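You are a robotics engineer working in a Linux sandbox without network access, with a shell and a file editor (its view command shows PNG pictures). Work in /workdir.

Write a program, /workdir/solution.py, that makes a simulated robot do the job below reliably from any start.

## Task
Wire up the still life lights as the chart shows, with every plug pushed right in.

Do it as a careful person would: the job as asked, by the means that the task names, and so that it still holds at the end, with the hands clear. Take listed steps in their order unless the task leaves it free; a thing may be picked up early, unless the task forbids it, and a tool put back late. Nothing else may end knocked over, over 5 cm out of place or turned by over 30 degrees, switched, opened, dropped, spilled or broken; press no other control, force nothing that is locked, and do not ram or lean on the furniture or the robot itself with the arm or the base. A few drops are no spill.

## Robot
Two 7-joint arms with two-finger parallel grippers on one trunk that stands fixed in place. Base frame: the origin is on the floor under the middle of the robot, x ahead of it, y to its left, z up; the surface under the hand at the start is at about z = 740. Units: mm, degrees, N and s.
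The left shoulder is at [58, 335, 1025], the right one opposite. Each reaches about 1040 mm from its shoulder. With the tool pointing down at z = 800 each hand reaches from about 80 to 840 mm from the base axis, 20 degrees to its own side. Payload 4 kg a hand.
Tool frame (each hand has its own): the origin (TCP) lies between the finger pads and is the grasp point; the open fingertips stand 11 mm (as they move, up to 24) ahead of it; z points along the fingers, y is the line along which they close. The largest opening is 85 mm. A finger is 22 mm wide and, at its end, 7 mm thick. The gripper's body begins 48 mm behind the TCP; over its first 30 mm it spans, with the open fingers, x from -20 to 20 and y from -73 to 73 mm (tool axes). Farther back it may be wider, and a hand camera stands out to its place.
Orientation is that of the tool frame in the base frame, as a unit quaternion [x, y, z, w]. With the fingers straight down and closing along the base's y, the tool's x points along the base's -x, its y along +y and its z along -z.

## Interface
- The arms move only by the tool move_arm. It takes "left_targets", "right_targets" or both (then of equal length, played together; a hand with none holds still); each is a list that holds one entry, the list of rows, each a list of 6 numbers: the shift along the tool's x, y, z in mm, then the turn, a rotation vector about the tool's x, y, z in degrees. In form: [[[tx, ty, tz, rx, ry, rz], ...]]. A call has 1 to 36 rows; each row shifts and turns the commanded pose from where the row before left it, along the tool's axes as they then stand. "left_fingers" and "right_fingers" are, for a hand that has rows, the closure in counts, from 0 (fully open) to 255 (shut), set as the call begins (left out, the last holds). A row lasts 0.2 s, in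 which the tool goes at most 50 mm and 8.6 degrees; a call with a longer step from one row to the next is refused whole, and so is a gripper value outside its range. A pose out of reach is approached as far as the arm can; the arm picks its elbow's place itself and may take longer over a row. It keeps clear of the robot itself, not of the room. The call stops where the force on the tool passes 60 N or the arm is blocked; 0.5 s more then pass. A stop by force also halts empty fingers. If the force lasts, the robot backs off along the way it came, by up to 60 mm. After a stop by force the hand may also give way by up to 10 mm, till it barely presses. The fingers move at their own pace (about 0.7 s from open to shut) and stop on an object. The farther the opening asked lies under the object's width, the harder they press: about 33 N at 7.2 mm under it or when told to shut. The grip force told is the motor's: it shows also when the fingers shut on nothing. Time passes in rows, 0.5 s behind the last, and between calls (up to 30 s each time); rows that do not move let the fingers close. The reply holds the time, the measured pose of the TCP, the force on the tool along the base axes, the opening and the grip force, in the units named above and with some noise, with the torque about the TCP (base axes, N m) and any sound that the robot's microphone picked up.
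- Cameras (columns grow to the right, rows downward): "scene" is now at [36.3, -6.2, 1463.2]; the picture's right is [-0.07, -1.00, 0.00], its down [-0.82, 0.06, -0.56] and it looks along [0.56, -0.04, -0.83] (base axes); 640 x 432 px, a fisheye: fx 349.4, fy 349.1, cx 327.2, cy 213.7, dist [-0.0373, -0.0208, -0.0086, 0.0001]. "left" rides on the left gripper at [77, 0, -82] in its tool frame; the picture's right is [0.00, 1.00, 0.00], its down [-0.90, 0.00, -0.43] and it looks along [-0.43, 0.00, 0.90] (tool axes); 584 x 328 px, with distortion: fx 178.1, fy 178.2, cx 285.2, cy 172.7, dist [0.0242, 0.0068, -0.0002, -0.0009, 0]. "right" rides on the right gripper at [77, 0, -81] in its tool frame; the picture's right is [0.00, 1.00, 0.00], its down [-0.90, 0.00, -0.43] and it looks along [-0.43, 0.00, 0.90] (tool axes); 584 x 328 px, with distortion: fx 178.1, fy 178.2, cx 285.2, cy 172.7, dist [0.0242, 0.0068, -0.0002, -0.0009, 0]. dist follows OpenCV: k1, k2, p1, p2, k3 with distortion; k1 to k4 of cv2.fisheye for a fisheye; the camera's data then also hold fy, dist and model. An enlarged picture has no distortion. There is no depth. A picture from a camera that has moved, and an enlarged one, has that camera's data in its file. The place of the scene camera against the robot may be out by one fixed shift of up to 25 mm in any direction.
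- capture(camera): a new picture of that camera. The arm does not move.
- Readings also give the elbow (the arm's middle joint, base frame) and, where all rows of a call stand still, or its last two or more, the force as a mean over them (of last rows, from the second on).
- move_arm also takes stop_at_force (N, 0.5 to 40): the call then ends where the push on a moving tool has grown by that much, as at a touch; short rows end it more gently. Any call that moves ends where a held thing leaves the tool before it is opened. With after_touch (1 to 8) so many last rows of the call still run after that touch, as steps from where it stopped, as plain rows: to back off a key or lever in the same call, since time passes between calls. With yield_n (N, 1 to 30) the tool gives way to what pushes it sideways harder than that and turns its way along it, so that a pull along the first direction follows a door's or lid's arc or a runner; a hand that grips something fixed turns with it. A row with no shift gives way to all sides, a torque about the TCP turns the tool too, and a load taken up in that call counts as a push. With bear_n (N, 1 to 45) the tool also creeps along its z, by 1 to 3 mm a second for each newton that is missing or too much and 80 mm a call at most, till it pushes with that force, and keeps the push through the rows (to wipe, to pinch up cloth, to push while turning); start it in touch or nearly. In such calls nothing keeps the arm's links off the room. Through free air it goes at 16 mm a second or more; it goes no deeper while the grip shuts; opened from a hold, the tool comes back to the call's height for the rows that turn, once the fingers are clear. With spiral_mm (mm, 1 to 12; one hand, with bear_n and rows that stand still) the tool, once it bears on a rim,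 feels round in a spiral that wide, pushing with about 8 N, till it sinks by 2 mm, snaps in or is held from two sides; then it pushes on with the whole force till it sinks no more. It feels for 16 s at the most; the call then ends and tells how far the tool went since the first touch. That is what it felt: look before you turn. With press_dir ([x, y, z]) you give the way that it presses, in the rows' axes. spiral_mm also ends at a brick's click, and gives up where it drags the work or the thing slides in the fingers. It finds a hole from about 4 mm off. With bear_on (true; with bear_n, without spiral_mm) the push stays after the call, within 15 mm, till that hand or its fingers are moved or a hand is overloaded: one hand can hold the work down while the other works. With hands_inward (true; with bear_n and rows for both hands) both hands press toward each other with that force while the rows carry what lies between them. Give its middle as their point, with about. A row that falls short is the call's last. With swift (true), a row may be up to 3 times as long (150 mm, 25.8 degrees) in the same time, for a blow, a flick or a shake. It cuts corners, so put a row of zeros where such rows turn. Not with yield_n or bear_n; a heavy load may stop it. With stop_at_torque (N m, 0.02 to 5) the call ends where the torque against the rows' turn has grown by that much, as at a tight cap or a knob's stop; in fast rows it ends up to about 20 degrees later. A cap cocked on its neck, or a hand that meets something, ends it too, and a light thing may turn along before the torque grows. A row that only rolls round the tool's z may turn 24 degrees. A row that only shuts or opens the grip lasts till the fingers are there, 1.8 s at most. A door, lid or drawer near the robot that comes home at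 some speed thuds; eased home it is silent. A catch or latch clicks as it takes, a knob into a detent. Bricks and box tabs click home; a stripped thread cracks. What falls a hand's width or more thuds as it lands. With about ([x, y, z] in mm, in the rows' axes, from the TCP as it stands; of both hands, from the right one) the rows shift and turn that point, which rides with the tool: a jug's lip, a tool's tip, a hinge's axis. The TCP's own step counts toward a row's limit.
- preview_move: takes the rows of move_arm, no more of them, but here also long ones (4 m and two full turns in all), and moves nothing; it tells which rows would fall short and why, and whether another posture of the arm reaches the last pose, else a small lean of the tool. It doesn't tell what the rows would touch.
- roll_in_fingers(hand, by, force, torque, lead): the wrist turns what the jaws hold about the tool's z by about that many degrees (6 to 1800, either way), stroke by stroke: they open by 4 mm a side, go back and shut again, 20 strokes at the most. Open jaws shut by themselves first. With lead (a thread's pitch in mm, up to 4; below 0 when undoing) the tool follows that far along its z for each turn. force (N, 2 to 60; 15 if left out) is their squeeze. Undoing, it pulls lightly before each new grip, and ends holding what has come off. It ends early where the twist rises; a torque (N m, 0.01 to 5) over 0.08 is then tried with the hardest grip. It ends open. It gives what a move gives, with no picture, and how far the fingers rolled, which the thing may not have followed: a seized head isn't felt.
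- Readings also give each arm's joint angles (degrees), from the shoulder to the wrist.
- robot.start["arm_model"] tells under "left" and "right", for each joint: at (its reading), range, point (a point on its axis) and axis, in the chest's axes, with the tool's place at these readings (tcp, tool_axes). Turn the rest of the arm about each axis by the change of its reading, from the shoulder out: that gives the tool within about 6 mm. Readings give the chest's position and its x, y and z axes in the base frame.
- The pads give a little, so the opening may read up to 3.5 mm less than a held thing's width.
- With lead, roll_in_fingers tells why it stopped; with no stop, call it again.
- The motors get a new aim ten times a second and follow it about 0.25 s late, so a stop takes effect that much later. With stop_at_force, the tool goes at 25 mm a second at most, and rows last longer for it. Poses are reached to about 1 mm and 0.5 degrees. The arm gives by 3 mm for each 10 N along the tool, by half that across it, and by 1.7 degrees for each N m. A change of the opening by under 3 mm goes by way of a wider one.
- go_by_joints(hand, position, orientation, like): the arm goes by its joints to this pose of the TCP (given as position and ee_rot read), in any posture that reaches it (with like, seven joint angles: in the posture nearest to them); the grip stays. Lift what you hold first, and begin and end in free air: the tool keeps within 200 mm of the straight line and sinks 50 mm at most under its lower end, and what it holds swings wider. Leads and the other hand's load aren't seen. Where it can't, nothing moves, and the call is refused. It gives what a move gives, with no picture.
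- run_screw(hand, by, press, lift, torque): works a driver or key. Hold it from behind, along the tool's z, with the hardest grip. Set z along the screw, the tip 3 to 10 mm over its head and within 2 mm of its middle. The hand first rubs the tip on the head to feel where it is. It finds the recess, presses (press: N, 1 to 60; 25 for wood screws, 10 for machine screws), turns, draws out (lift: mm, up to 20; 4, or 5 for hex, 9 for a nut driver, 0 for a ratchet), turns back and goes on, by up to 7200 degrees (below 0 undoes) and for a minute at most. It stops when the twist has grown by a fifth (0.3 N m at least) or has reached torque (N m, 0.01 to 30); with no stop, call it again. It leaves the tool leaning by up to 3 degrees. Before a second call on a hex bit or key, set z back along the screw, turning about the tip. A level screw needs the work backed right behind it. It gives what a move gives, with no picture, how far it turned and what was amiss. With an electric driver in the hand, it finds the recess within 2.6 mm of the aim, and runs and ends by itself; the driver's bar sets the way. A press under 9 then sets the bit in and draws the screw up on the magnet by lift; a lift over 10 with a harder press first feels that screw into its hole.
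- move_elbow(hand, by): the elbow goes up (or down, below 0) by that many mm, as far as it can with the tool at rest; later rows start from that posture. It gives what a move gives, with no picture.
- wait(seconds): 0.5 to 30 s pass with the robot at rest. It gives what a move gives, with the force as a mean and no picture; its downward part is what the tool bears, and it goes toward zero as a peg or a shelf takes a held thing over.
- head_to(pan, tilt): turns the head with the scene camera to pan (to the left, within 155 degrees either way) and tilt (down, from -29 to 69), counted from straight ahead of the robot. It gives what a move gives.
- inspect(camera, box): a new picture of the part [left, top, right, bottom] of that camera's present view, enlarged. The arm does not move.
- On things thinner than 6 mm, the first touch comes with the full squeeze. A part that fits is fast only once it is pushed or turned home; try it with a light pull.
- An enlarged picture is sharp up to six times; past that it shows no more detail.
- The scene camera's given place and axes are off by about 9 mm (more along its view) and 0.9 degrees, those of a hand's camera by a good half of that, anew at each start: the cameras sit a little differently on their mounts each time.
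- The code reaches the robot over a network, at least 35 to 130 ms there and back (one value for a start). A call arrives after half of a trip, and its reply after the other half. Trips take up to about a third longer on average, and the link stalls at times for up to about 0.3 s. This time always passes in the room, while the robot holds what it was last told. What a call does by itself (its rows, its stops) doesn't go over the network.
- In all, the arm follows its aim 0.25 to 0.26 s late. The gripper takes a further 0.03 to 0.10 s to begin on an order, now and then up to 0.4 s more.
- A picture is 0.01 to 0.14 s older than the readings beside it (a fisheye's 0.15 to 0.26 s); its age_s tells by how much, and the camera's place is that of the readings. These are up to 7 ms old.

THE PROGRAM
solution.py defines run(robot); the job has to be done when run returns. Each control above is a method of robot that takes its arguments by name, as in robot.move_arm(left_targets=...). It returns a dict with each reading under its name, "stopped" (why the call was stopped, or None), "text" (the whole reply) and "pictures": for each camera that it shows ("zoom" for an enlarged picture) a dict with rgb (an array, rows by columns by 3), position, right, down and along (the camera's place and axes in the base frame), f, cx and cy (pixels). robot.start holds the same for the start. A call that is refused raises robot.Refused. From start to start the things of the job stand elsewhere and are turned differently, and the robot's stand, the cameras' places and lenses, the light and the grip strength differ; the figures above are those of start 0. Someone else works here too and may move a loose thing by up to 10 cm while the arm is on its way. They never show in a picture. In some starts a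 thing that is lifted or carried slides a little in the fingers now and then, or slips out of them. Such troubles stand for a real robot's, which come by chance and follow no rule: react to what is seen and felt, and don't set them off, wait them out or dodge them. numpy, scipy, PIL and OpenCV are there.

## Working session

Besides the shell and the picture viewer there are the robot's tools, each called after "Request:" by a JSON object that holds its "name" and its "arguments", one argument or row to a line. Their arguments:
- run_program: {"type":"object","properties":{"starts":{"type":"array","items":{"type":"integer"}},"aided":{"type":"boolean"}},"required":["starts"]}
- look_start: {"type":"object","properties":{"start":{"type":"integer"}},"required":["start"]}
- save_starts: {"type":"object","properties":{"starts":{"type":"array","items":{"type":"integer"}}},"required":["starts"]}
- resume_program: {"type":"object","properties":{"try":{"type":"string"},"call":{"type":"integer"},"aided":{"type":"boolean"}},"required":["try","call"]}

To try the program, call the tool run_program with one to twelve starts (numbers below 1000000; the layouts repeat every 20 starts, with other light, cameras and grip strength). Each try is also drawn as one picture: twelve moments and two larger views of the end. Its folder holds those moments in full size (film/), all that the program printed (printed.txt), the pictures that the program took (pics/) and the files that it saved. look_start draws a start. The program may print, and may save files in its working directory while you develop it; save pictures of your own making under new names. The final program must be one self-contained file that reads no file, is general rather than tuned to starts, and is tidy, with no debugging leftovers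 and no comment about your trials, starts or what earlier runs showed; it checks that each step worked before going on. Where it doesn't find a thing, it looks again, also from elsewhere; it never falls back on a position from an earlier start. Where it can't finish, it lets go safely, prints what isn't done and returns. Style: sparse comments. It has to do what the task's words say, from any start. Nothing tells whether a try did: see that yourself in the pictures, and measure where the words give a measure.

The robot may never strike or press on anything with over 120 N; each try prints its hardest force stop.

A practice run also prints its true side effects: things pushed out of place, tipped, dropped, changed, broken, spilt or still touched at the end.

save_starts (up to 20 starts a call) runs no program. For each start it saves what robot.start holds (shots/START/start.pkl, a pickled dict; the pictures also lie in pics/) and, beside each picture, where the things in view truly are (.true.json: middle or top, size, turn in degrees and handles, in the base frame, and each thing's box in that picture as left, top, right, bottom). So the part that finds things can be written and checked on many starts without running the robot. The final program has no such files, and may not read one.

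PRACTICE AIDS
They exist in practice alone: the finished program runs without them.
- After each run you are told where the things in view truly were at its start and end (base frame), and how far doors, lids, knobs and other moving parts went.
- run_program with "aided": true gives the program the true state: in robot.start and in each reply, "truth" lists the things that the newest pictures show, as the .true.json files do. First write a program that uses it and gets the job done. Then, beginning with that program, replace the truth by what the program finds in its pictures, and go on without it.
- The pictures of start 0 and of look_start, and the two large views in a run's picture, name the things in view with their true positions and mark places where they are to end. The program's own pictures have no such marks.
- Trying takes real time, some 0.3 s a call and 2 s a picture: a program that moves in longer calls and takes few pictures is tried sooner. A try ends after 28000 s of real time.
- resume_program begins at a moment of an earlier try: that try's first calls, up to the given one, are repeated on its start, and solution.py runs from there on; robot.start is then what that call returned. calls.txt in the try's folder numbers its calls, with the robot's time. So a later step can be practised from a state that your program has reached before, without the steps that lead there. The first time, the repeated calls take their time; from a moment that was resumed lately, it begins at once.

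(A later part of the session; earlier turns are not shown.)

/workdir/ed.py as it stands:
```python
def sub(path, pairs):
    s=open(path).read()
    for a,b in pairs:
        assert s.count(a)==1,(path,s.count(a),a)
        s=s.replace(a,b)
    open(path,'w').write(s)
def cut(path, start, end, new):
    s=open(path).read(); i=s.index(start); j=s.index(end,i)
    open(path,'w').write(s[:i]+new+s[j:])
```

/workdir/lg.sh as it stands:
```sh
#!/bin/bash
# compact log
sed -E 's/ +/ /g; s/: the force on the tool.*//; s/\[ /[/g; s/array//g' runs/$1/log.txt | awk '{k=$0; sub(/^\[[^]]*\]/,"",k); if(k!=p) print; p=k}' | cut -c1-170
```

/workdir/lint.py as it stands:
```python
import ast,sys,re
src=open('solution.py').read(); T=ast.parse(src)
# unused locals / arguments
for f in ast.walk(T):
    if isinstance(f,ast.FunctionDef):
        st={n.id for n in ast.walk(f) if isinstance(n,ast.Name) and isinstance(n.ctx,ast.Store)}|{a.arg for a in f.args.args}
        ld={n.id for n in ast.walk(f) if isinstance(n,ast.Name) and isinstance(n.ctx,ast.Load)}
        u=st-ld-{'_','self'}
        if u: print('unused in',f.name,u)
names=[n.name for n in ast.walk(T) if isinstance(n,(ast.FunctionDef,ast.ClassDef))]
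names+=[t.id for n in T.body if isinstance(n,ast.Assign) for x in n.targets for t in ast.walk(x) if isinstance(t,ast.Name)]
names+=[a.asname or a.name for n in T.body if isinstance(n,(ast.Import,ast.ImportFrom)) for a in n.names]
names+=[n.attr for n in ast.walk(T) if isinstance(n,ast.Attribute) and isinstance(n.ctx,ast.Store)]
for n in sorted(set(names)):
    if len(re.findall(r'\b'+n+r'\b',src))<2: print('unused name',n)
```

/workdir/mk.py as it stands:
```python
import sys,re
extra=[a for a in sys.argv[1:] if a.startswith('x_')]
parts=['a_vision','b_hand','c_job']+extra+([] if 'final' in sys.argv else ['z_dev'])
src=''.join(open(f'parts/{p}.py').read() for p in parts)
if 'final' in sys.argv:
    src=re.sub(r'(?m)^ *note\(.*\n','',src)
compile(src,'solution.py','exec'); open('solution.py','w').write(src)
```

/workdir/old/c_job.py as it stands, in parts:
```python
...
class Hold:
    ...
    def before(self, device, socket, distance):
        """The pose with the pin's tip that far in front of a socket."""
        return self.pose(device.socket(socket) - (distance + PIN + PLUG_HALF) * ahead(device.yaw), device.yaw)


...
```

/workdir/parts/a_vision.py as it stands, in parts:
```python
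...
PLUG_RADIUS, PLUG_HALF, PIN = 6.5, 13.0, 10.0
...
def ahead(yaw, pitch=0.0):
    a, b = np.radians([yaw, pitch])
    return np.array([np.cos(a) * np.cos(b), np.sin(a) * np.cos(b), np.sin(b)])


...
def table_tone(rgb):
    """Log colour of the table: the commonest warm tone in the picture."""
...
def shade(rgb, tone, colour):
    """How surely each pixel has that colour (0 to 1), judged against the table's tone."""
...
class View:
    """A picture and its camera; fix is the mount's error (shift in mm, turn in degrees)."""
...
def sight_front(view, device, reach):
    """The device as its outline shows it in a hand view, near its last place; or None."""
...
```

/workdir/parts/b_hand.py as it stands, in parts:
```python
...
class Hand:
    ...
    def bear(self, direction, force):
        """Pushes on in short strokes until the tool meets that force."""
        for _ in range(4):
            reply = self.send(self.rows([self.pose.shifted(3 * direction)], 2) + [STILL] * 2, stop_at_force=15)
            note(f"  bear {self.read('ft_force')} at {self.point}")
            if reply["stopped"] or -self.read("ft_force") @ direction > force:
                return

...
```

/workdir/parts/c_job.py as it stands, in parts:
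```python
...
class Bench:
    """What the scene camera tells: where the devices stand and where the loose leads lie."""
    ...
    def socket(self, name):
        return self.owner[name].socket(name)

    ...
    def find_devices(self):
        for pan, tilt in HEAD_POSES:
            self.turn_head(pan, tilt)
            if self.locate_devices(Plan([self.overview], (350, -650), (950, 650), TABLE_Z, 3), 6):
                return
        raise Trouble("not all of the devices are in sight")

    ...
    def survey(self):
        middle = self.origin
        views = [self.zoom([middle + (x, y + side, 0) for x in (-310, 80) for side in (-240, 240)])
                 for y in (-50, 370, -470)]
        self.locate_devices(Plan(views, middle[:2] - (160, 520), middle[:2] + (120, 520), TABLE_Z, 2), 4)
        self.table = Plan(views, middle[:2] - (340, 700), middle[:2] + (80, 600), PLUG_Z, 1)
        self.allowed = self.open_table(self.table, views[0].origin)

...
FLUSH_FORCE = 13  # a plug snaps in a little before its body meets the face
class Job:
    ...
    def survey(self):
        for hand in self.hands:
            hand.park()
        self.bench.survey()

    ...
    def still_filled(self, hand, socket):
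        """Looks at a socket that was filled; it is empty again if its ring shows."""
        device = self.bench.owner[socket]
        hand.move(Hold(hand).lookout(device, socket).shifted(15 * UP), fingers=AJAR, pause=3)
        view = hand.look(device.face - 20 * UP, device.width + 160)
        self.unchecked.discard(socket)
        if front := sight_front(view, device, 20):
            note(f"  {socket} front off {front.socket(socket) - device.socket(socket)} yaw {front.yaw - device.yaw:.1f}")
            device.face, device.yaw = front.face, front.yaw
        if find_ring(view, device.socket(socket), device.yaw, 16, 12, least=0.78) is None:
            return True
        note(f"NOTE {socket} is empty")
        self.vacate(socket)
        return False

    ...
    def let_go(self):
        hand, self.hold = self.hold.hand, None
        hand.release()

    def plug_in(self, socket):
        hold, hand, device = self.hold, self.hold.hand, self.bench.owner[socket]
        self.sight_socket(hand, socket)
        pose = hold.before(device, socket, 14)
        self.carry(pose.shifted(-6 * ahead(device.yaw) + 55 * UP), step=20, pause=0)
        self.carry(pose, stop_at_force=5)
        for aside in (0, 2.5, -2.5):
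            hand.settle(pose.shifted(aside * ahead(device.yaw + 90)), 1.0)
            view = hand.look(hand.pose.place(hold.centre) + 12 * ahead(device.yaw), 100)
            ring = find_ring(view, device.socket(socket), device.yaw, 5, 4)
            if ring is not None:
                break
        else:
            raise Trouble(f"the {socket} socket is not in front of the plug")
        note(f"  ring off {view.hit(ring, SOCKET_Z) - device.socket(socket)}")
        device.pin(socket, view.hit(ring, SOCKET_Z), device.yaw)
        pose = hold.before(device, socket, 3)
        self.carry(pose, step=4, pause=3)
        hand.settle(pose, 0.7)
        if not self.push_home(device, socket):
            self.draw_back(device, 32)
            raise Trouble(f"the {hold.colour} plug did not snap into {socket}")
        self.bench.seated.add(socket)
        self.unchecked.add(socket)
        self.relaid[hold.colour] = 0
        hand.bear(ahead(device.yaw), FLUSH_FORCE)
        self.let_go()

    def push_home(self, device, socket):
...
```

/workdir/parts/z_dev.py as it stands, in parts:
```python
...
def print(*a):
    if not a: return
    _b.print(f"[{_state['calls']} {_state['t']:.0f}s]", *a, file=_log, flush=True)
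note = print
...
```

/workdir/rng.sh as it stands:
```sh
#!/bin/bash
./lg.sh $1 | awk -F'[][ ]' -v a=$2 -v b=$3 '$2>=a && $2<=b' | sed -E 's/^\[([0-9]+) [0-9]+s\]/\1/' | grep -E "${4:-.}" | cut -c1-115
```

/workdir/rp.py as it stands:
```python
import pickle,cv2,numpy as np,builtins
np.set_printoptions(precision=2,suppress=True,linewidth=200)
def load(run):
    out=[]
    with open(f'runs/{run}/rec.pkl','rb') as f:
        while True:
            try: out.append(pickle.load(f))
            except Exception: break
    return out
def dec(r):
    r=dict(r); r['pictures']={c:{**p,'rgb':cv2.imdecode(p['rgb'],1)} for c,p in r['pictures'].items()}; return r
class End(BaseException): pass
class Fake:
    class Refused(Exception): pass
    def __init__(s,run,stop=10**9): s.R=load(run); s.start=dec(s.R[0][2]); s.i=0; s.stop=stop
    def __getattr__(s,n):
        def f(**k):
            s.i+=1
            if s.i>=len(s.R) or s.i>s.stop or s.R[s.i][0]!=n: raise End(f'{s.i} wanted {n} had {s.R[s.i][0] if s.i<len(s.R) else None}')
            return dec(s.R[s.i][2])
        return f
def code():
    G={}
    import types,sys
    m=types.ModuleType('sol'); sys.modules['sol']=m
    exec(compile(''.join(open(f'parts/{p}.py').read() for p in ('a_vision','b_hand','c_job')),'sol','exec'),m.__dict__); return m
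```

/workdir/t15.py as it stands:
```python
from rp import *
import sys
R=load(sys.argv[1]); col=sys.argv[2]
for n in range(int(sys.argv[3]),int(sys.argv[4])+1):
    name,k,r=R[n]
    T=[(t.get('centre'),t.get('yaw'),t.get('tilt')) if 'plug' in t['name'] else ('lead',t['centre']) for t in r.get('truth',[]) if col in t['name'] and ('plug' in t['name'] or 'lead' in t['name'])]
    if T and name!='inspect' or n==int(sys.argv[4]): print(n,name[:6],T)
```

```bash
cd /workdir && python - <<'E'
from ed import *
sub('parts/c_job.py',[
('''        if front := sight_front(view, device, 20):
            note(f"  {socket} front off {front.socket(socket) - device.socket(socket)} yaw {front.yaw - device.yaw:.1f}")
            device.face, device.yaw = front.face, front.yaw
''',''),
('''        hand.bear(ahead(device.yaw), FLUSH_FORCE)
        self.let_go()
''','''        inward = ahead(device.yaw)
        hand.bear(inward, FLUSH_FORCE)
        device.face = device.face + inward * ((hand.point - hold.before(device, socket, -PIN).point) @ inward)
        self.let_go()
'''),
])
E
./rng.sh 030_start201 305 392 | cut -c1-150; cat t20.py
```

```text
305 ring off [0.6 0.1 0. ]
307 > heard: snap
307 push [-0.8 0. -0.2] force [-6.4 2.3 2.5]
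308 bear [-9.6 2. 3.3] at [602.1 241.3 800. ]
309 bear [-14.5 2.8 5.6] at [602.3 241.3 800.2]
316 BRING yellow
318 yellow plugs [(([-2., -565.]), -4, 1.2), (([-77., -566.]), 0, 1.2)]
319 right takes [-2. -565.] skew 0 crowd 0.0
323 plug [-5.8 -557.9 5.9] yaw -1.8 pitch -2.1 misfit 0.06
328 grasp off [0.3 -0.4 0.6] force [-0.4 -0.3 0.1] width 13.0
330 landing [516.5 374. 740. ] True
337 1 off [-0.2 0.4 0. ] yaw 0.3
337 yaw 0.3 True
340 ring off [0. -0.4 0. ]
343 > stopped in row 8 (right hand)
343 push [-7.2 0.1 0.7] force [-2.3 -0.5 2.9]
344 Looking again: the yellow plug did not snap into 1.
346 aside at [-100.7 23.4 6.5]
348 > stopped in row 11 (right hand)
357 CONNECT yellow
357 yellow plugs [(([-99., 18.]), -42, 1.29), (([-121., 321.]), 70, 1.27)]
360 left takes [-99. 18.] skew 0 crowd 0.0
364 plug [-100.7 18.4 8.1] yaw -42.0 pitch -2.3 misfit 0.08
368 grasp off [0.5 1.4 0.4] force [-0.4 0.1 0. ] width 12.5
372 1 off [-0.5 -0.3 0. ] yaw 0.3
372 yaw 0.3 True
378 ring off [0.9 0.2 0. ]
381 > heard: snap
381 push [-2.2 -0.4 0.4] force [-6.5 1.7 0.9]
382 bear [-10.6 2.5 2.4] at [614.4 75. 801.1]
383 bear [-16.8 5.1 5.4] at [614.6 74.8 801.2]
390 CONNECT yellow
390 yellow plugs [(([-123., 309.]), 82, 1.27)]
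from rp import *
import sys
from scipy.spatial.transform import Rotation as Ro
run,a,b=sys.argv[1],int(sys.argv[2]),int(sys.argv[3])
R=load(run)
for n,(name,k,r) in enumerate(R):
    if not a<=n<=b or name!='move_arm': continue
    h='left' if 'left_targets' in k else 'right'
    p=np.array(r[h+'_position']); A=Ro.from_quat(r[h+'_ee_rot']).as_matrix()
    P=[((np.array(t['centre'])-p)@A,t) for t in r['truth'] if t['name'].endswith('plug')]
    P=[q for q in P if np.linalg.norm(q[0]-[-4,0,20])<20]
    print(n,p,'tooltilt %.0f'%np.degrees(np.arccos(-A[2,2])),r[h+'_gripper_width'],[(q.round(1).tolist(),t['centre'],t['yaw'],t['tilt']) for q,t in P])
```

```bash
cd /workdir && ./rng.sh 030_start202 165 230 | cut -c1-150;  ./rng.sh 030_start157 92 125 | cut -c1-150
```

```text
165 green plugs [(([-93., 228.]), 14, 1.27), (([-106., 276.]), 16, 1.27)]
166 left takes [-106. 276.] skew 0 crowd 0.0
170 plug [-107.4 276.5 5.7] yaw 14.7 pitch -2.2 misfit 0.06
174 grasp off [0.5 0.7 -0.4] force [0.4 -0.7 0.4] width 12.7
176 landing [518.5 -362.2 740. ] True
183 2 off [-0.7 -1. 0. ] yaw -4.9
183 yaw -4.9 True
188 ring off [0. 0.2 0. ]
194 > stopped in row 9 (left hand)
194 push [-7.8 -0.6 -0.9] force [0.4 0.2 -0.1]
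195 Looking again: the green plug did not snap into 2.
197 aside at [-97.5 -22.6 6.5]
199 > stopped in row 10 (left hand)
208 CONNECT green
208 green plugs [(([-99., -280.]), -68, 1.29), (([-94., -22.]), 16, 1.29)]
211 right takes [-94. -22.] skew 0 crowd 0.0
215 plug [-95. -21.5 7.3] yaw 16.3 pitch -2.7 misfit 0.10
220 grasp off [0.1 0. 0.2] force [0.5 -0.1 -0.2] width 12.9
224 2 off [0.7 0.4 0. ] yaw -4.9
224 yaw -4.4 True
228 ring off [0.3 -0. 0. ]
96 BRING white
98 white plugs [(([-111., 98.]), -38, 1.3), (([-80., 141.]), -36, 1.3)]
99 left takes [-111. 98.] skew 0 crowd 0.0
103 plug [-112.6 98.8 7.1] yaw -38.6 pitch -2.8 misfit 0.06
110 grasp off [-0.4 -0.3 0.3] force [-0.5 -1. 0.7] width 13.0
112 landing [569.5 -149.4 740. ] True
115 > heard: thud
119 3 off [0.3 -0.4 0. ] yaw -4.7
119 yaw -5.2 True
124 ring off [-0.2 0.8 0. ]
```

```bash
cd /workdir && python t20.py 030_start201 327 344 | cut -c1-170; python t20.py 030_start202 173 195 | cut -c1-170; python t15.py 030_start157 green 110 117 | cut -c1-200
```

```text
327 [ 620.2 -507.6  767.1] tooltilt 10 25.6 [([-2.2, -0.4, 20.8], [626.0, -508.0, 747.0], -92.0, 90)]
328 [ 620.2 -507.8  767.3] tooltilt 10 13.0 [([-3.2, -0.1, 21.2], [627.0, -508.0, 747.0], -91.0, 90)]
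329 [ 620.9 -507.8  779.6] tooltilt 10 13.0 [([-2.5, 0.0, 21.3], [627.0, -508.0, 759.0], -91.0, 90)]
330 [ 620.8 -509.3  875.3] tooltilt 10 13.0 [([-2.6, 0.4, 21.1], [627.0, -509.0, 855.0], -91.0, 90)]
331 [ 518.5 -510.6 1210.3] tooltilt 55 13.0 [([-2.4, -0.1, 21.5], [535.0, -520.0, 1200.0], -121.0, 135)]
333 [ 520.  -512.1 1429.3] tooltilt 55 13.0 [([-2.8, -0.3, 22.0], [537.0, -522.0, 1419.0], -121.0, 135)]
334 [ 509.6  388.4 1292.6] tooltilt 69 13.0 [([-2.5, -0.3, 22.5], [524.0, 405.0, 1287.0], -43.0, 149)]
335 [453.  275.3 925. ] tooltilt 16 13.0 [([-3.2, -0.1, 21.7], [459.0, 282.0, 905.0], -41.0, 96)]
336 [588.2  96.4 884. ] tooltilt 10 13.0 [([-3.1, -0.4, 21.9], [595.0, 96.0, 863.0], -89.0, 90)]
338 [584.8  76.5 856.4] tooltilt 10 13.0 [([-2.4, 0.4, 22.2], [591.0, 77.0, 835.0], -89.0, 90)]
339 [590.9  75.7 800.5] tooltilt 10 13.0 [([-2.1, 0.2, 24.2], [597.0, 76.0, 777.0], -90.0, 90)]
341 [603.   75.1 802.2] tooltilt 10 13.0 [([-2.9, -0.0, 24.1], [610.0, 75.0, 779.0], -90.0, 91)]
342 [602.9  75.1 801.1] tooltilt 10 13.0 [([-3.0, -0.0, 24.0], [610.0, 75.0, 778.0], -90.0, 91)]
343 [608.3  75.4 801.5] tooltilt 10 13.0 [([-2.8, -0.4, 23.3], [615.0, 75.0, 779.0], -90.0, 93)]
344 [576.6  75.2 800.9] tooltilt 10 13.0 [([-2.4, -0.4, 23.7], [583.0, 75.0, 778.0], -90.0, 94)]
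173 [518.8 221.7 766.2] tooltilt 10 25.1 [([-3.6, -0.6, 21.2], [526.0, 223.0, 746.0], -75.0, 90)]
174 [518.9 221.7 766.3] tooltilt 10 12.7 [([-3.9, 0.4, 20.3], [526.0, 224.0, 747.0], -74.0, 90)]
175 [518.9 221.3 778.5] tooltilt 10 12.7 [([-3.7, -0.1, 20.5], [526.0, 223.0, 759.0], -74.0, 90)]
176 [518.9 219.7 875.2] tooltilt 10 12.7 [([-3.8, 0.2, 21.2], [526.0, 222.0, 855.0], -75.0, 90)]
177 [ 519.2  214.4 1208.4] tooltilt 55 12.7 [([-3.7, -0.1, 21.7], [539.0, 212.0, 1199.0], -103.0, 134)]
179 [ 520.3  213.1 1429.2] tooltilt 55 12.7 [([-3.8, 0.2, 21.5], [540.0, 211.0, 1420.0], -103.0, 134)]
180 [ 508.9 -377.4 1297. ] tooltilt 69 12.7 [([-3.4, 0.6, 22.7], [524.0, -394.0, 1292.0], -148.0, 145)]
181 [ 453.7 -266.6  923.6] tooltilt 16 12.7 [([-3.7, -0.2, 22.5], [460.0, -274.0, 903.0], -139.0, 92)]
182 [574.6 -94.5 885.1] tooltilt 10 12.7 [([-3.6, 0.2, 23.0], [582.0, -95.0, 863.0], -94.0, 86)]
184 [573.2 -75.4 855.8] tooltilt 10 12.7 [([-3.8, 0.1, 22.9], [581.0, -76.0, 834.0], -95.0, 87)]
185 [582.5 -76.5 799. ] tooltilt 10 12.7 [([-3.4, 0.2, 23.0], [590.0, -77.0, 777.0], -94.0, 87)]
186 [579.1 -75.4 800.4] tooltilt 10 12.7 [([-3.0, -0.2, 23.3], [586.0, -76.0, 778.0], -94.0, 86)]
187 [580.3 -75.3 799. ] tooltilt 10 12.7 [([-3.6, 0.0, 23.0], [588.0, -76.0, 777.0], -94.0, 87)]
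189 [590.7 -75.6 800. ] tooltilt 10 12.7 [([-3.4, 0.2, 22.9], [598.0, -76.0, 778.0], -94.0, 86)]
190 [590.4 -76.6 800. ] tooltilt 10 12.7 [([-3.5, 0.3, 23.0], [598.0, -77.0, 778.0], -94.0, 87)]
191 [591.8 -75.7 799.9] tooltilt 10 12.7 [([-3.3, 0.1, 22.8], [599.0, -76.0, 778.0], -94.0, 86)]
192 [590.6 -76.6 799.1] tooltilt 10 12.7 [([-3.3, 0.3, 23.1], [598.0, -77.0, 777.0], -94.0, 87)]
193 [590.7 -76.4 800.5] tooltilt 10 12.7 [([-3.5, 0.1, 22.4], [598.0, -77.0, 779.0], -94.0, 86)]
194 [596.2 -78.  798.9] tooltilt 9 12.7 [([-3.3, -0.6, 22.7], [603.0, -79.0, 777.0], -94.0, 86)]
195 [563.9 -75.2 798.7] tooltilt 9 12.7 [([-3.7, -0.2, 22.5], [571.0, -76.0, 777.0], -94.0, 86)]
110 move_a [('lead', [511.0, 239.0, 744.0]), ([586.0, 317.0, 747.0], -59.0, 87), ([616.0, 275.0, 747.0], -57.0, 90)]
111 move_a [('lead', [511.0, 239.0, 744.0]), ([586.0, 317.0, 747.0], -59.0, 87), ([616.0, 275.0, 747.0], -57.0, 90)]
112 move_a [('lead', [514.0, 235.0, 751.0]), ([585.0, 318.0, 747.0], -59.0, 88), ([617.0, 275.0, 747.0], -57.0, 90)]
113 move_a [('lead', [587.0, 148.0, 856.0]), ([547.0, 167.0, 816.0], 7.0, 14), ([588.0, 241.0, 752.0], -44.0, 62)]
114 previe [('lead', [584.0, 148.0, 856.0]), ([540.0, 167.0, 816.0], 7.0, 16), ([587.0, 241.0, 752.0], -42.0, 63)]
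115 move_a [('lead', [559.0, 211.0, 744.0]), ([501.0, 95.0, 747.0], -20.0, 90), ([530.0, 145.0, 747.0], -39.0, 90)]
116 move_a [('lead', [559.0, 211.0, 744.0]), ([501.0, 95.0, 747.0], -20.0, 90), ([530.0, 145.0, 747.0], -39.0, 90)]
117 move_a [('lead', [559.0, 211.0, 744.0]), ([501.0, 95.0, 747.0], -20.0, 90), ([530.0, 145.0, 747.0], -39.0, 90)]
```

```bash
cd /workdir && python mk.py final && python lint.py; awk 'length>120{print FILENAME": "FNR": "length}' solution.py; wc -l solution.py; grep -n -E "note|truth|open\(|pickle|#" solution.py | cut -c1-170; rm -rf old/parts_031; cp -r parts old/parts_031; cp solution.py final_031.py; md5sum solution.py
```

```text
1397 solution.py
77:# ---------------------------------------------------------------- pictures
169:            if colour == "black":  # fills the highlight along a plug
301:    if colour == "black" and abs(slant) > 0.08:  # the near flank merges with its shadow
370:# ---------------------------------------------------------------- the chart
372:# where each socket is drawn, as a share of the way from the red lamp's box to the blue one's
414:# ---------------------------------------------------------------- arms
423:SWING_ROWS = 7  # one swing of a hanging lead
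686:        tilt = min(tilt, np.interp(self.hand.distance(centre), (730, 880), (55, 70)))  # keeps the wrist bent
696:# ---------------------------------------------------------------- the table
698:APRON, HALF_TABLE = 270, 675  # the free table in front of the row of devices, and to either side of its middle
699:LANE = 130  # how far in front of the row the leads are carried
893:# ---------------------------------------------------------------- the job
895:FLUSH_FORCE = 13  # a plug snaps in a little before its body meets the face
908:    # -------- measuring
1009:    # -------- handling
1051:        tops = [hold.hanging(start, HANG_Z + extra) for extra in (130, 70, 0)]  # high, so a hooked lead slides off
1193:    # -------- deciding
7b0dde3187d100a1c1a54fcd4305fa76  solution.py
```

Request:
{"name": "run_program", "arguments": {
  "starts": [230,231,232,233,234,235,236,237,238,239]
}}

```text
start 230: the program ran to its end; ended at 785 s after 461 calls; force stops 0; side effects: none; picture: runs/031_start230/film.png
truly, at the start (base frame, mm): green lead middle [341.0, 118.0, 742.0]; green plug middle [425.0, 185.0, 746.0], turned -64.0 degrees; green plug middle [448.0, 141.0, 746.0], turned -65.0 degrees; white lead middle [355.0, -29.0, 743.0]; white plug middle [462.0, -6.0, 746.0], turned -90.0 degrees; white plug middle [463.0, -57.0, 746.0], turned -90.0 degrees; black lead middle [366.0, -236.0, 743.0]; black plug middle [454.0, -170.0, 746.0], turned -64.0 degrees; black plug middle [475.0, -214.0, 746.0], turned -63.0 degrees; yellow lead middle [327.0, -328.0, 742.0]; yellow plug middle [429.0, -291.0, 747.0], turned -86.0 degrees; yellow plug middle [437.0, -340.0, 746.0], turned -83.0 degrees; battery pack middle [560.0, 133.0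, 782.0], turned -90.0 degrees; red spotlight middle [589.0, 255.0, 807.0], turned -95.0 degrees; blue spotlight middle [600.0, -234.0, 807.0], turned -90.0 degrees; lamp dimmer middle [582.0, -52.0, 777.0], turned -92.0 degrees
truly, at the end (base frame, mm): green lead middle [418.0, -206.0, 761.0]; green plug middle [522.0, -78.0, 780.0], turned -89.0 degrees; green plug middle [522.0, -341.0, 780.0], turned -90.0 degrees; white lead middle [430.0, -220.0, 773.0]; white plug middle [523.0, -231.0, 780.0], turned 91.0 degrees; white plug middle [522.0, -128.0, 780.0], turned -90.0 degrees; black lead middle [404.0, 71.0, 758.0]; black plug middle [522.0, 22.0, 780.0], turned 90.0 degrees; black plug middle [497.0, 132.0, 780.0], turned 91.0 degrees; yellow lead middle [426.0, 120.0, 765.0]; yellow plug middle [522.0, -28.0, 780.0], turned 90.0 degrees; yellow plug middle [515.0, 268.0, 780.0], turned 86.0 degrees
Looking again: the yellow plug did not snap into 1.
8 of 8 plugs are in.

start 231: the program ran to its end; ended at 728 s after 421 calls; force stops 0; side effects: none; picture: runs/031_start231/film.png
truly, at the start (base frame, mm): green lead middle [314.0, 202.0, 739.0]; green plug middle [420.0, 175.0, 746.0], turned -117.0 degrees; green plug middle [398.0, 132.0, 746.0], turned -117.0 degrees; white lead middle [371.0, -115.0, 744.0]; white plug middle [443.0, -36.0, 746.0], turned -57.0 degrees; white plug middle [482.0, -80.0, 746.0], turned -61.0 degrees; black lead middle [400.0, -216.0, 742.0]; black plug middle [510.0, -216.0, 746.0], turned -103.0 degrees; black plug middle [498.0, -265.0, 746.0], turned -103.0 degrees; yellow lead middle [315.0, -319.0, 737.0]; yellow plug middle [424.0, -309.0, 746.0], turned -94.0 degrees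; yellow plug middle [420.0, -353.0, 746.0], turned -99.0 degrees; battery pack middle [626.0, 88.0, 782.0], turned -85.0 degrees; red spotlight middle [637.0, 215.0, 807.0], turned -86.0 degrees; blue spotlight middle [650.0, -284.0, 807.0], turned -90.0 degrees; cream spotlight middle [649.0, -390.0, 807.0], turned -90.0 degrees
truly, at the end (base frame, mm): green lead middle [479.0, -278.0, 767.0]; green plug middle [572.0, -389.0, 779.0], turned 90.0 degrees; green plug middle [573.0, -125.0, 780.0], turned -90.0 degrees; white lead middle [465.0, -226.0, 757.0]; white plug middle [573.0, -175.0, 779.0], turned -90.0 degrees; white plug middle [573.0, -280.0, 780.0], turned -90.0 degrees; black lead middle [489.0, 70.0, 781.0]; black plug middle [573.0, -25.0, 780.0], turned -90.0 degrees; black plug middle [564.0, 84.0, 780.0], turned 94.0 degrees; yellow lead middle [470.0, 69.0, 789.0]; yellow plug middle [562.0, 217.0, 779.0], turned -86.0 degrees; yellow plug middle [573.0, -75.0, 780.0], turned -91.0 degrees
8 of 8 plugs are in.

start 232: the program ran to its end; ended at 779 s after 457 calls; force stops 0; side effects: none; picture: runs/031_start232/film.png
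truly, at the start (base frame, mm): green lead middle [509.0, 416.0, 742.0]; green plug middle [608.0, 369.0, 746.0], turned -128.0 degrees; green plug middle [577.0, 330.0, 746.0], turned -128.0 degrees; white lead middle [521.0, 199.0, 742.0]; white plug middle [630.0, 185.0, 746.0], turned -110.0 degrees; white plug middle [612.0, 139.0, 746.0], turned -110.0 degrees; black lead middle [480.0, 24.0, 742.0]; black plug middle [584.0, 59.0, 746.0], turned -84.0 degrees; black plug middle [590.0, 10.0, 746.0], turned -84.0 degrees; yellow lead middle [531.0, -200.0, 742.0]; yellow plug middle [641.0, -201.0, 746.0], turned -104.0 degrees; yellow plug middle [629.0, -250.0, 746.0], turned -104.0 degrees; battery pack middle [722.0, 237.0, 782.0], turned -87.0 degrees; blue spotlight middle [750.0, -134.0, 807.0], turned -90.0 degrees; cream spotlight middle [748.0, -244.0, 807.0], turned -92.0 degrees; lamp dimmer middle [735.0, 50.0, 777.0], turned -90.0 degrees
truly, at the end (base frame, mm): green lead middle [579.0, -128.0, 768.0]; green plug middle [671.0, -240.0, 780.0], turned 87.0 degrees; green plug middle [673.0, 25.0, 780.0], turned -90.0 degrees; white lead middle [587.0, -95.0, 764.0]; white plug middle [672.0, -129.0, 780.0], turned -90.0 degrees; white plug middle [673.0, -25.0, 780.0], turned -90.0 degrees; black lead middle [557.0, 173.0, 759.0]; black plug middle [658.0, 233.0, 780.0], turned -86.0 degrees; black plug middle [672.0, 126.0, 780.0], turned -90.0 degrees; yellow lead middle [582.0, 238.0, 772.0]; yellow plug middle [672.0, 76.0, 780.0], turned -91.0 degrees; yellow plug middle [669.0, 369.0, 780.0], turned 93.0 degrees
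Looking again: the white plug did not snap into 3.
8 of 8 plugs are in.

start 233: the program ran to its end; ended at 731 s after 412 calls; force stops 0; side effects: none; picture: runs/031_start233/film.png
truly, at the start (base frame, mm): green lead middle [341.0, 220.0, 742.0]; green plug middle [447.0, 253.0, 746.0], turned -86.0 degrees; green plug middle [450.0, 203.0, 746.0], turned -87.0 degrees; white lead middle [318.0, 162.0, 744.0]; white plug middle [427.0, 146.0, 747.0], turned -111.0 degrees; white plug middle [409.0, 99.0, 746.0], turned -109.0 degrees; black lead middle [348.0, 2.0, 742.0]; black plug middle [454.0, -28.0, 746.0], turned -119.0 degrees; black plug middle [430.0, -72.0, 746.0], turned -119.0 degrees; yellow lead middle [322.0, -178.0, 742.0]; yellow plug middle [432.0, -180.0, 746.0], turned -104.0 degrees; yellow plug middle [420.0, -228.0, 746.0], turned -104.0 degrees; red spotlight middle [589.0, 345.0, 807.0], turned -89.0 degrees; cream spotlight middle [599.0, -240.0, 807.0], turned -90.0 degrees; blue spotlight middle [600.0, -135.0, 807.0], turned -90.0 degrees; battery pack middle [565.0, 222.0, 782.0], turned -89.0 degrees
truly, at the end (base frame, mm): green lead middle [422.0, -106.0, 757.0]; green plug middle [522.0, 25.0, 780.0], turned -89.0 degrees; green plug middle [522.0, -240.0, 780.0], turned -91.0 degrees; white lead middle [415.0, -78.0, 755.0]; white plug middle [522.0, -24.0, 780.0], turned -90.0 degrees; white plug middle [522.0, -130.0, 780.0], turned -90.0 degrees; black lead middle [428.0, 195.0, 765.0]; black plug middle [522.0, 126.0, 780.0], turned -90.0 degrees; black plug middle [502.0, 221.0, 780.0], turned -89.0 degrees; yellow lead middle [428.0, 231.0, 769.0]; yellow plug middle [522.0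, 76.0, 780.0], turned -90.0 degrees; yellow plug middle [515.0, 350.0, 779.0], turned 91.0 degrees
8 of 8 plugs are in.

start 234: the program ran to its end; ended at 722 s after 405 calls; force stops 0; side effects: none; picture: runs/031_start234/film.png
truly, at the start (base frame, mm): green lead middle [517.0, 116.0, 744.0]; green plug middle [624.0, 144.0, 746.0], turned -89.0 degrees; green plug middle [625.0, 94.0, 746.0], turned -89.0 degrees; white lead middle [461.0, -3.0, 743.0]; white plug middle [570.0, 8.0, 747.0], turned -99.0 degrees; white plug middle [564.0, -42.0, 746.0], turned -97.0 degrees; black lead middle [503.0, -95.0, 744.0]; black plug middle [623.0, -103.0, 746.0], turned -105.0 degrees; black plug middle [611.0, -151.0, 746.0], turned -105.0 degrees; yellow lead middle [404.0, -195.0, 735.0]; yellow plug middle [512.0, -184.0, 746.0], turned -98.0 degrees; yellow plug middle [506.0, -232.0, 746.0], turned -97.0 degrees; battery pack middle [719.0, 126.0, 782.0], turned -88.0 degrees; blue spotlight middle [750.0, -234.0, 807.0], turned -90.0 degrees
truly, at the end (base frame, mm): green lead middle [576.0, -222.0, 790.0]; green plug middle [673.0, -340.0, 780.0], turned 90.0 degrees; green plug middle [673.0, -74.0, 780.0], turned -89.0 degrees; white lead middle [572.0, -203.0, 775.0]; white plug middle [673.0, -230.0, 780.0], turned 90.0 degrees; white plug middle [672.0, -124.0, 780.0], turned -90.0 degrees; black lead middle [547.0, 65.0, 758.0]; black plug middle [655.0, 124.0, 780.0], turned -88.0 degrees; black plug middle [672.0, 25.0, 780.0], turned -89.0 degrees; yellow lead middle [582.0, 135.0, 771.0]; yellow plug middle [672.0, -25.0, 780.0], turned -89.0 degrees; yellow plug middle [672.0, 260.0, 780.0], turned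 91.0 degrees
8 of 8 plugs are in.

start 235: the program ran to its end; ended at 778 s after 468 calls; force stops 0; side effects: none; picture: runs/031_start235/film.png
truly, at the start (base frame, mm): green lead middle [309.0, 279.0, 742.0]; green plug middle [407.0, 328.0, 746.0], turned -77.0 degrees; green plug middle [419.0, 279.0, 746.0], turned -77.0 degrees; white lead middle [315.0, 27.0, 742.0]; white plug middle [422.0, 52.0, 746.0], turned -91.0 degrees; white plug middle [423.0, 1.0, 746.0], turned -90.0 degrees; black lead middle [310.0, -48.0, 744.0]; black plug middle [414.0, -103.0, 746.0], turned -131.0 degrees; black plug middle [370.0, -129.0, 746.0], turned -123.0 degrees; yellow lead middle [315.0, -300.0, 742.0]; yellow plug middle [391.0, -221.0, 746.0], turned -58.0 degrees; yellow plug middle [418.0, -263.0, 746.0], turned -58.0 degrees; battery pack middle [516.0, 188.0, 782.0], turned -90.0 degrees; red spotlight middle [546.0, 303.0, 807.0], turned -90.0 degrees; blue spotlight middle [550.0, -185.0, 807.0], turned -90.0 degrees; cream spotlight middle [549.0, -290.0, 807.0], turned -90.0 degrees
truly, at the end (base frame, mm): green lead middle [369.0, -158.0, 758.0]; green plug middle [468.0, -30.0, 779.0], turned -90.0 degrees; green plug middle [472.0, -289.0, 780.0], turned -91.0 degrees; white lead middle [362.0, -129.0, 756.0]; white plug middle [467.0, -79.0, 780.0], turned -92.0 degrees; white plug middle [472.0, -180.0, 780.0], turned -89.0 degrees; black lead middle [383.0, 157.0, 766.0]; black plug middle [472.0, 71.0, 780.0], turned -91.0 degrees; black plug middle [454.0, 189.0, 780.0], turned -91.0 degrees; yellow lead middle [383.0, 186.0, 771.0]; yellow plug middle [472.0, 310.0, 780.0], turned -90.0 degrees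; yellow plug middle [470.0, 21.0, 779.0], turned 88.0 degrees
Looking again: the black plug did not snap into IN.
8 of 8 plugs are in.

start 236: the program ran to its end; ended at 154 s after 97 calls; force stops 0; side effects: none; picture: runs/031_start236/film.png
truly, at the start (base frame, mm): green lead middle [368.0, 341.0, 739.0]; green plug middle [476.0, 320.0, 746.0], turned -113.0 degrees; green plug middle [456.0, 276.0, 746.0], turned -113.0 degrees; white lead middle [413.0, 159.0, 742.0]; white plug middle [522.0, 173.0, 746.0], turned -96.0 degrees; white plug middle [517.0, 124.0, 747.0], turned -93.0 degrees; black lead middle [458.0, 71.0, 743.0]; black plug middle [568.0, 65.0, 746.0], turned -105.0 degrees; black plug middle [554.0, 17.0, 746.0], turned -106.0 degrees; yellow lead middle [473.0, -290.0, 742.0]; yellow plug middle [540.0, -203.0, 746.0], turned -51.0 degrees; yellow plug middle [572.0, -242.0, 746.0], turned -51.0 degrees; blue spotlight middle [698.0, -114.0, 807.0], turned -94.0 degrees; cream spotlight middle [699.0, -239.0, 807.0], turned -90.0 degrees; battery pack middle [675.0, 230.0, 782.0], turned -82.0 degrees; lamp dimmer middle [685.0, 50.0, 777.0], turned -90.0 degrees
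truly, at the end (base frame, mm): green lead middle [368.0, 341.0, 739.0]; green plug middle [476.0, 320.0, 746.0], turned -113.0 degrees; green plug middle [456.0, 276.0, 746.0], turned -113.0 degrees; white lead middle [413.0, 159.0, 742.0]; white plug middle [522.0, 173.0, 746.0], turned -96.0 degrees; white plug middle [517.0, 124.0, 747.0], turned -93.0 degrees; black lead middle [458.0, 71.0, 743.0]; black plug middle [568.0, 65.0, 746.0], turned -105.0 degrees; black plug middle [554.0, 17.0, 746.0], turned -106.0 degrees; yellow lead middle [473.0, -290.0, 742.0]; yellow plug middle [540.0, -203.0, 746.0], turned -51.0 degrees; yellow plug middle [572.0, -242.0, 746.0], turned -51.0 degrees
Looking again: the left camera did not see the dimmer's sockets well.
Looking again: the left camera did not see the dimmer's sockets well.
Looking again: the left camera did not see the dimmer's sockets well.
Looking again: the left camera did not see the dimmer's sockets well.
Looking again: the left camera did not see the dimmer's sockets well.
Looking again: the right camera did not see the dimmer's sockets well.
Looking again: the right camera did not see the dimmer's sockets well.
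Looking again: the right camera did not see the dimmer's sockets well.
Looking again: the right camera did not see the dimmer's sockets well.
Looking again: the right camera did not see the dimmer's sockets well.
Not done: the white lead is not plugged into 3.
Not done: the white lead is not plugged into BLUE.
Not done: the green lead is not plugged into 2.
Not done: the green lead is not plugged into CREAM.
Not done: the black lead is not plugged into IN.
Not done: the black lead is not plugged into OUT.
Not done: the yellow lead is not plugged into 1.
Not done: the yellow lead is not plugged into RED.
0 of 8 plugs are in.

start 237: the program ran to its end; ended at 734 s after 401 calls; force stops 0; side effects: none; picture: runs/031_start237/film.png
truly, at the start (base frame, mm): green lead middle [511.0, 239.0, 744.0]; green plug middle [586.0, 317.0, 747.0], turned -59.0 degrees; green plug middle [616.0, 275.0, 746.0], turned -57.0 degrees; white lead middle [498.0, 240.0, 744.0]; white plug middle [601.0, 199.0, 747.0], turned -125.0 degrees; white plug middle [571.0, 156.0, 747.0], turned -128.0 degrees; black lead middle [474.0, 15.0, 742.0]; black plug middle [582.0, 34.0, 746.0], turned -93.0 degrees; black plug middle [580.0, -16.0, 746.0], turned -93.0 degrees; yellow lead middle [502.0, -273.0, 742.0]; yellow plug middle [596.0, -215.0, 746.0], turned -72.0 degrees; yellow plug middle [611.0, -263.0, 746.0], turned -72.0 degrees; blue spotlight middle [750.0, -134.0, 807.0], turned -90.0 degrees; cream spotlight middle [749.0, -240.0, 807.0], turned -90.0 degrees
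truly, at the end (base frame, mm): green lead middle [579.0, -126.0, 773.0]; green plug middle [672.0, 26.0, 779.0], turned 90.0 degrees; green plug middle [672.0, -239.0, 780.0], turned -92.0 degrees; white lead middle [564.0, -96.0, 772.0]; white plug middle [672.0, -131.0, 780.0], turned 91.0 degrees; white plug middle [672.0, -24.0, 780.0], turned -91.0 degrees; black lead middle [562.0, 176.0, 758.0]; black plug middle [669.0, 231.0, 780.0], turned -89.0 degrees; black plug middle [673.0, 126.0, 780.0], turned -90.0 degrees; yellow lead middle [584.0, 238.0, 767.0]; yellow plug middle [672.0, 361.0, 780.0], turned -90.0 degrees; yellow plug middle [672.0, 76.0, 779.0], turned 89.0 degrees
8 of 8 plugs are in.

start 238: the program ran to its end; ended at 712 s after 418 calls; force stops 0; side effects: none; picture: runs/031_start238/film.png
truly, at the start (base frame, mm): green lead middle [423.0, 219.0, 742.0]; green plug middle [525.0, 177.0, 746.0], turned -126.0 degrees; green plug middle [496.0, 137.0, 746.0], turned -126.0 degrees; white lead middle [423.0, -59.0, 744.0]; white plug middle [528.0, -22.0, 746.0], turned -82.0 degrees; white plug middle [534.0, -74.0, 747.0], turned -87.0 degrees; black lead middle [440.0, -152.0, 744.0]; black plug middle [549.0, -108.0, 746.0], turned -83.0 degrees; black plug middle [543.0, -166.0, 746.0], turned -81.0 degrees; yellow lead middle [448.0, -293.0, 743.0]; yellow plug middle [539.0, -251.0, 746.0], turned -79.0 degrees; yellow plug middle [565.0, -290.0, 746.0], turned -78.0 degrees; blue spotlight middle [696.0, -266.0, 807.0], turned -88.0 degrees; battery pack middle [663.0, 84.0, 782.0], turned -93.0 degrees; cream spotlight middle [699.0, -390.0, 807.0], turned -90.0 degrees; lamp dimmer middle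 [672.0, -99.0, 777.0], turned -88.0 degrees
truly, at the end (base frame, mm): green lead middle [529.0, -272.0, 792.0]; green plug middle [622.0, -389.0, 780.0], turned 88.0 degrees; green plug middle [623.0, -124.0, 780.0], turned -89.0 degrees; white lead middle [522.0, -248.0, 776.0]; white plug middle [618.0, -264.0, 780.0], turned 93.0 degrees; white plug middle [623.0, -174.0, 780.0], turned -90.0 degrees; black lead middle [527.0, 76.0, 782.0]; black plug middle [622.0, -24.0, 780.0], turned -88.0 degrees; black plug middle [600.0, 89.0, 780.0], turned 87.0 degrees; yellow lead middle [516.0, 63.0, 789.0]; yellow plug middle [607.0, 209.0, 780.0], turned -90.0 degrees; yellow plug middle [623.0, -73.0, 780.0], turned -90.0 degrees
8 of 8 plugs are in.

start 239: the program ran to its end; ended at 687 s after 393 calls; force stops 0; side effects: none; picture: runs/031_start239/film.png
truly, at the start (base frame, mm): green lead middle [373.0, 122.0, 742.0]; green plug middle [482.0, 103.0, 746.0], turned -113.0 degrees; green plug middle [462.0, 57.0, 746.0], turned -113.0 degrees; white lead middle [364.0, -113.0, 743.0]; white plug middle [458.0, -55.0, 746.0], turned -72.0 degrees; white plug middle [473.0, -103.0, 746.0], turned -72.0 degrees; black lead middle [346.0, -204.0, 743.0]; black plug middle [457.0, -196.0, 747.0], turned -96.0 degrees; black plug middle [447.0, -243.0, 746.0], turned -98.0 degrees; yellow lead middle [281.0, -379.0, 741.0]; yellow plug middle [375.0, -321.0, 746.0], turned -71.0 degrees; yellow plug middle [391.0, -368.0, 746.0], turned -71.0 degrees; battery pack middle [585.0, 90.0, 782.0], turned -90.0 degrees; red spotlight middle [596.0, 203.0, 807.0], turned -90.0 degrees; lamp dimmer middle [572.0, -96.0, 777.0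], turned -91.0 degrees; blue spotlight middle [597.0, -271.0, 807.0], turned -94.0 degrees
truly, at the end (base frame, mm): green lead middle [417.0, -250.0, 760.0]; green plug middle [522.0, -122.0, 780.0], turned -89.0 degrees; green plug middle [521.0, -383.0, 780.0], turned -88.0 degrees; white lead middle [426.0, -249.0, 775.0]; white plug middle [520.0, -261.0, 780.0], turned 87.0 degrees; white plug middle [522.0, -172.0, 780.0], turned -90.0 degrees; black lead middle [416.0, 50.0, 776.0]; black plug middle [522.0, -22.0, 780.0], turned -89.0 degrees; black plug middle [522.0, 90.0, 780.0], turned 90.0 degrees; yellow lead middle [434.0, 90.0, 776.0]; yellow plug middle [522.0, 210.0, 780.0], turned -89.0 degrees; yellow plug middle [522.0, -72.0, 780.0], turned 90.0 degrees
8 of 8 plugs are in.
```

```bash
cd /workdir && head -30 runs/031_start236/calls.txt | cut -c1-170; ls runs/031_start236/pics | head -50; cat runs/031_start236/pics/008_zoom.json | head -c 700
```

```text
1 0.1 s capture
2 0.1 s capture
3 3.2 s go_by_joints
4 7.4 s go_by_joints
5 8.5 s head_to
6 8.5 s capture
7 9.3 s inspect
8 9.5 s inspect
9 9.5 s inspect
10 9.6 s inspect
11 15.5 s move_arm
12 15.5 s inspect
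13 17.1 s move_arm
14 17.9 s move_arm
15 21.0 s move_arm
16 22.9 s go_by_joints
17 23.0 s inspect
18 23.0 s inspect
19 23.1 s inspect
20 29.0 s move_arm
21 29.1 s inspect
22 30.6 s move_arm
23 31.4 s move_arm
24 34.4 s move_arm
25 36.3 s go_by_joints
26 36.3 s inspect
27 36.4 s inspect
28 36.5 s inspect
29 42.3 s move_arm
30 42.4 s inspect
000_left.json
000_left.png
000_right.json
000_right.png
000_scene.json
000_scene.png
001_left.json
001_left.png
002_right.json
002_right.png
007_scene.json
007_scene.png
008_zoom.json
008_zoom.png
009_zoom.json
009_zoom.png
010_zoom.json
010_zoom.png
011_zoom.json
011_zoom.png
014_zoom.json
014_zoom.png
020_zoom.json
020_zoom.png
021_zoom.json
021_zoom.png
022_zoom.json
022_zoom.png
025_zoom.json
025_zoom.png
031_zoom.json
031_zoom.png
032_zoom.json
032_zoom.png
033_zoom.json
033_zoom.png
036_zoom.json
036_zoom.png
042_zoom.json
042_zoom.png
043_zoom.json
043_zoom.png
044_zoom.json
044_zoom.png
047_zoom.json
047_zoom.png
053_zoom.json
053_zoom.png
054_zoom.json
054_zoom.png
{"position": [37.6, -0.1, 1464.3], "right": [-0.0016, -1.0, 0.0], "down": [-0.8202, 0.0013, -0.5721], "along": [0.5721, -0.0009, -0.8202], "f": 865.1, "cx": 426.9, "cy": 710.2, "age_s": 0.218}
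```

View /workdir/runs/031_start236/film.png

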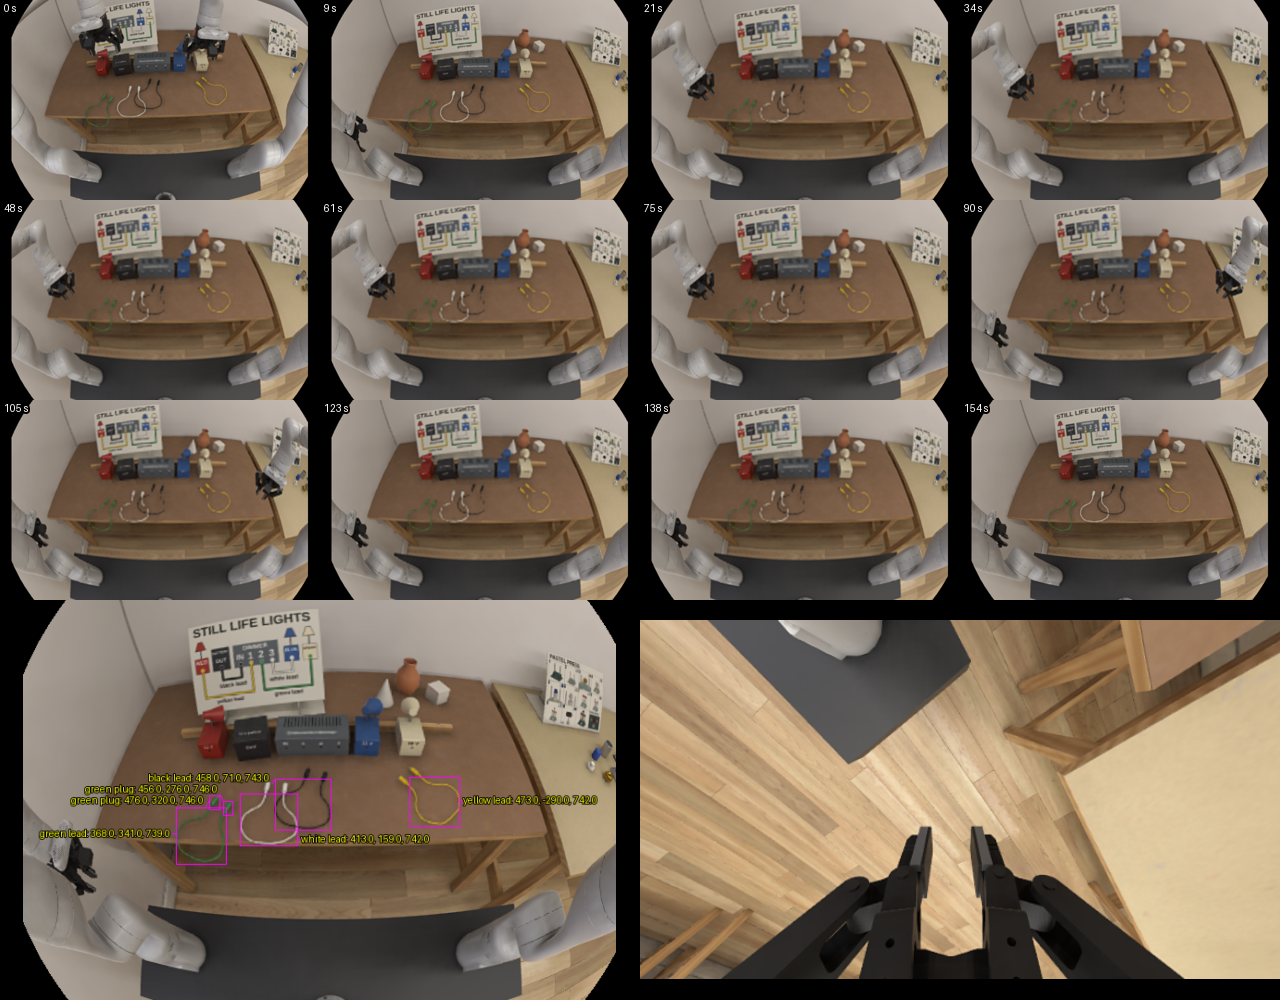

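```bash
cd /workdir && cat > t26.py <<'E'
from rp import *
import json,sys,glob
m=code(); m.note=lambda *a:print(*a)
d='runs/031_start236/pics/'
def pic(n):
    p=json.load(open(d+n+'.json')); p['rgb']=cv2.imread(d+n+'.png')[:,:,::-1].copy(); return p
class L:
    def picture(s,c,box=None): return pic(s.q.pop(0))
    def call(s,*a,**k): pass
l=L(); b=m.Bench(l); l.q=['007_scene']; b.find_devices()
print([(x.name,x.face,x.yaw) for x in b.devices], b.overview.tone)
l.q=['009_zoom','010_zoom','011_zoom']; b.survey()
print([(x.name,x.face,x.yaw) for x in b.devices])
p=pic('014_zoom'); print(p['position']); tone=m.table_tone(p['rgb']); v=m.View(p,tone=tone); print(tone)
print(m.sight_front(v,b.dimmer,50))
a=cv2.imread(d+'009_zoom.png'); h=cv2.imread(d+'014_zoom.png')
g=(m.shade(pic('009_zoom')['rgb'].astype(np.float32),b.overview.tone,'grey')*255).astype(np.uint8)
g2=(m.shade(p['rgb'].astype(np.float32),tone,'grey')*255).astype(np.uint8)
f=lambda im:cv2.resize(im if im.ndim==3 else cv2.cvtColor(im,8),(640,400))
cv2.imwrite('tmp/a.png',np.vstack([np.hstack([f(a),f(h)]),np.hstack([f(g),f(g2)])]))
E
python t26.py
```

```text
[('dimmer', array([694.5,  43. , 780. ]), 0.0), ('battery', array([688.52, 219.63, 780.  ]), 6.0), ('red spotlight', array([691.52, 354.63, 780.  ]), 6.0), ('blue spotlight', array([ 697.62, -134.91,  780.  ]), 15.0), ('cream spotlight', array([ 700.52, -256.63,  780.  ]), -6.0)] [4.68 4.48 4.27]





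[('dimmer', array([695.,  39., 780.]), 0.0), ('battery', array([683.04, 216.45, 780.  ]), 9.0), ('red spotlight', array([691.  , 354.82, 780.  ]), 3.0), ('blue spotlight', array([ 695.02, -120.63,  780.  ]), -6.0), ('cream spotlight', array([ 699.  , -260.82,  780.  ]), -3.0)]
[488.3, 41.1, 915.0]
[4.61 4.34 4.09]
Device(name='dimmer', colour='grey', width=210, depth=100, height=75, sockets={'IN': 75, '1': 25, '2': -25, '3': -75}, face=array([655.56,  50.67, 780.  ]), yaw=-11.0)
```

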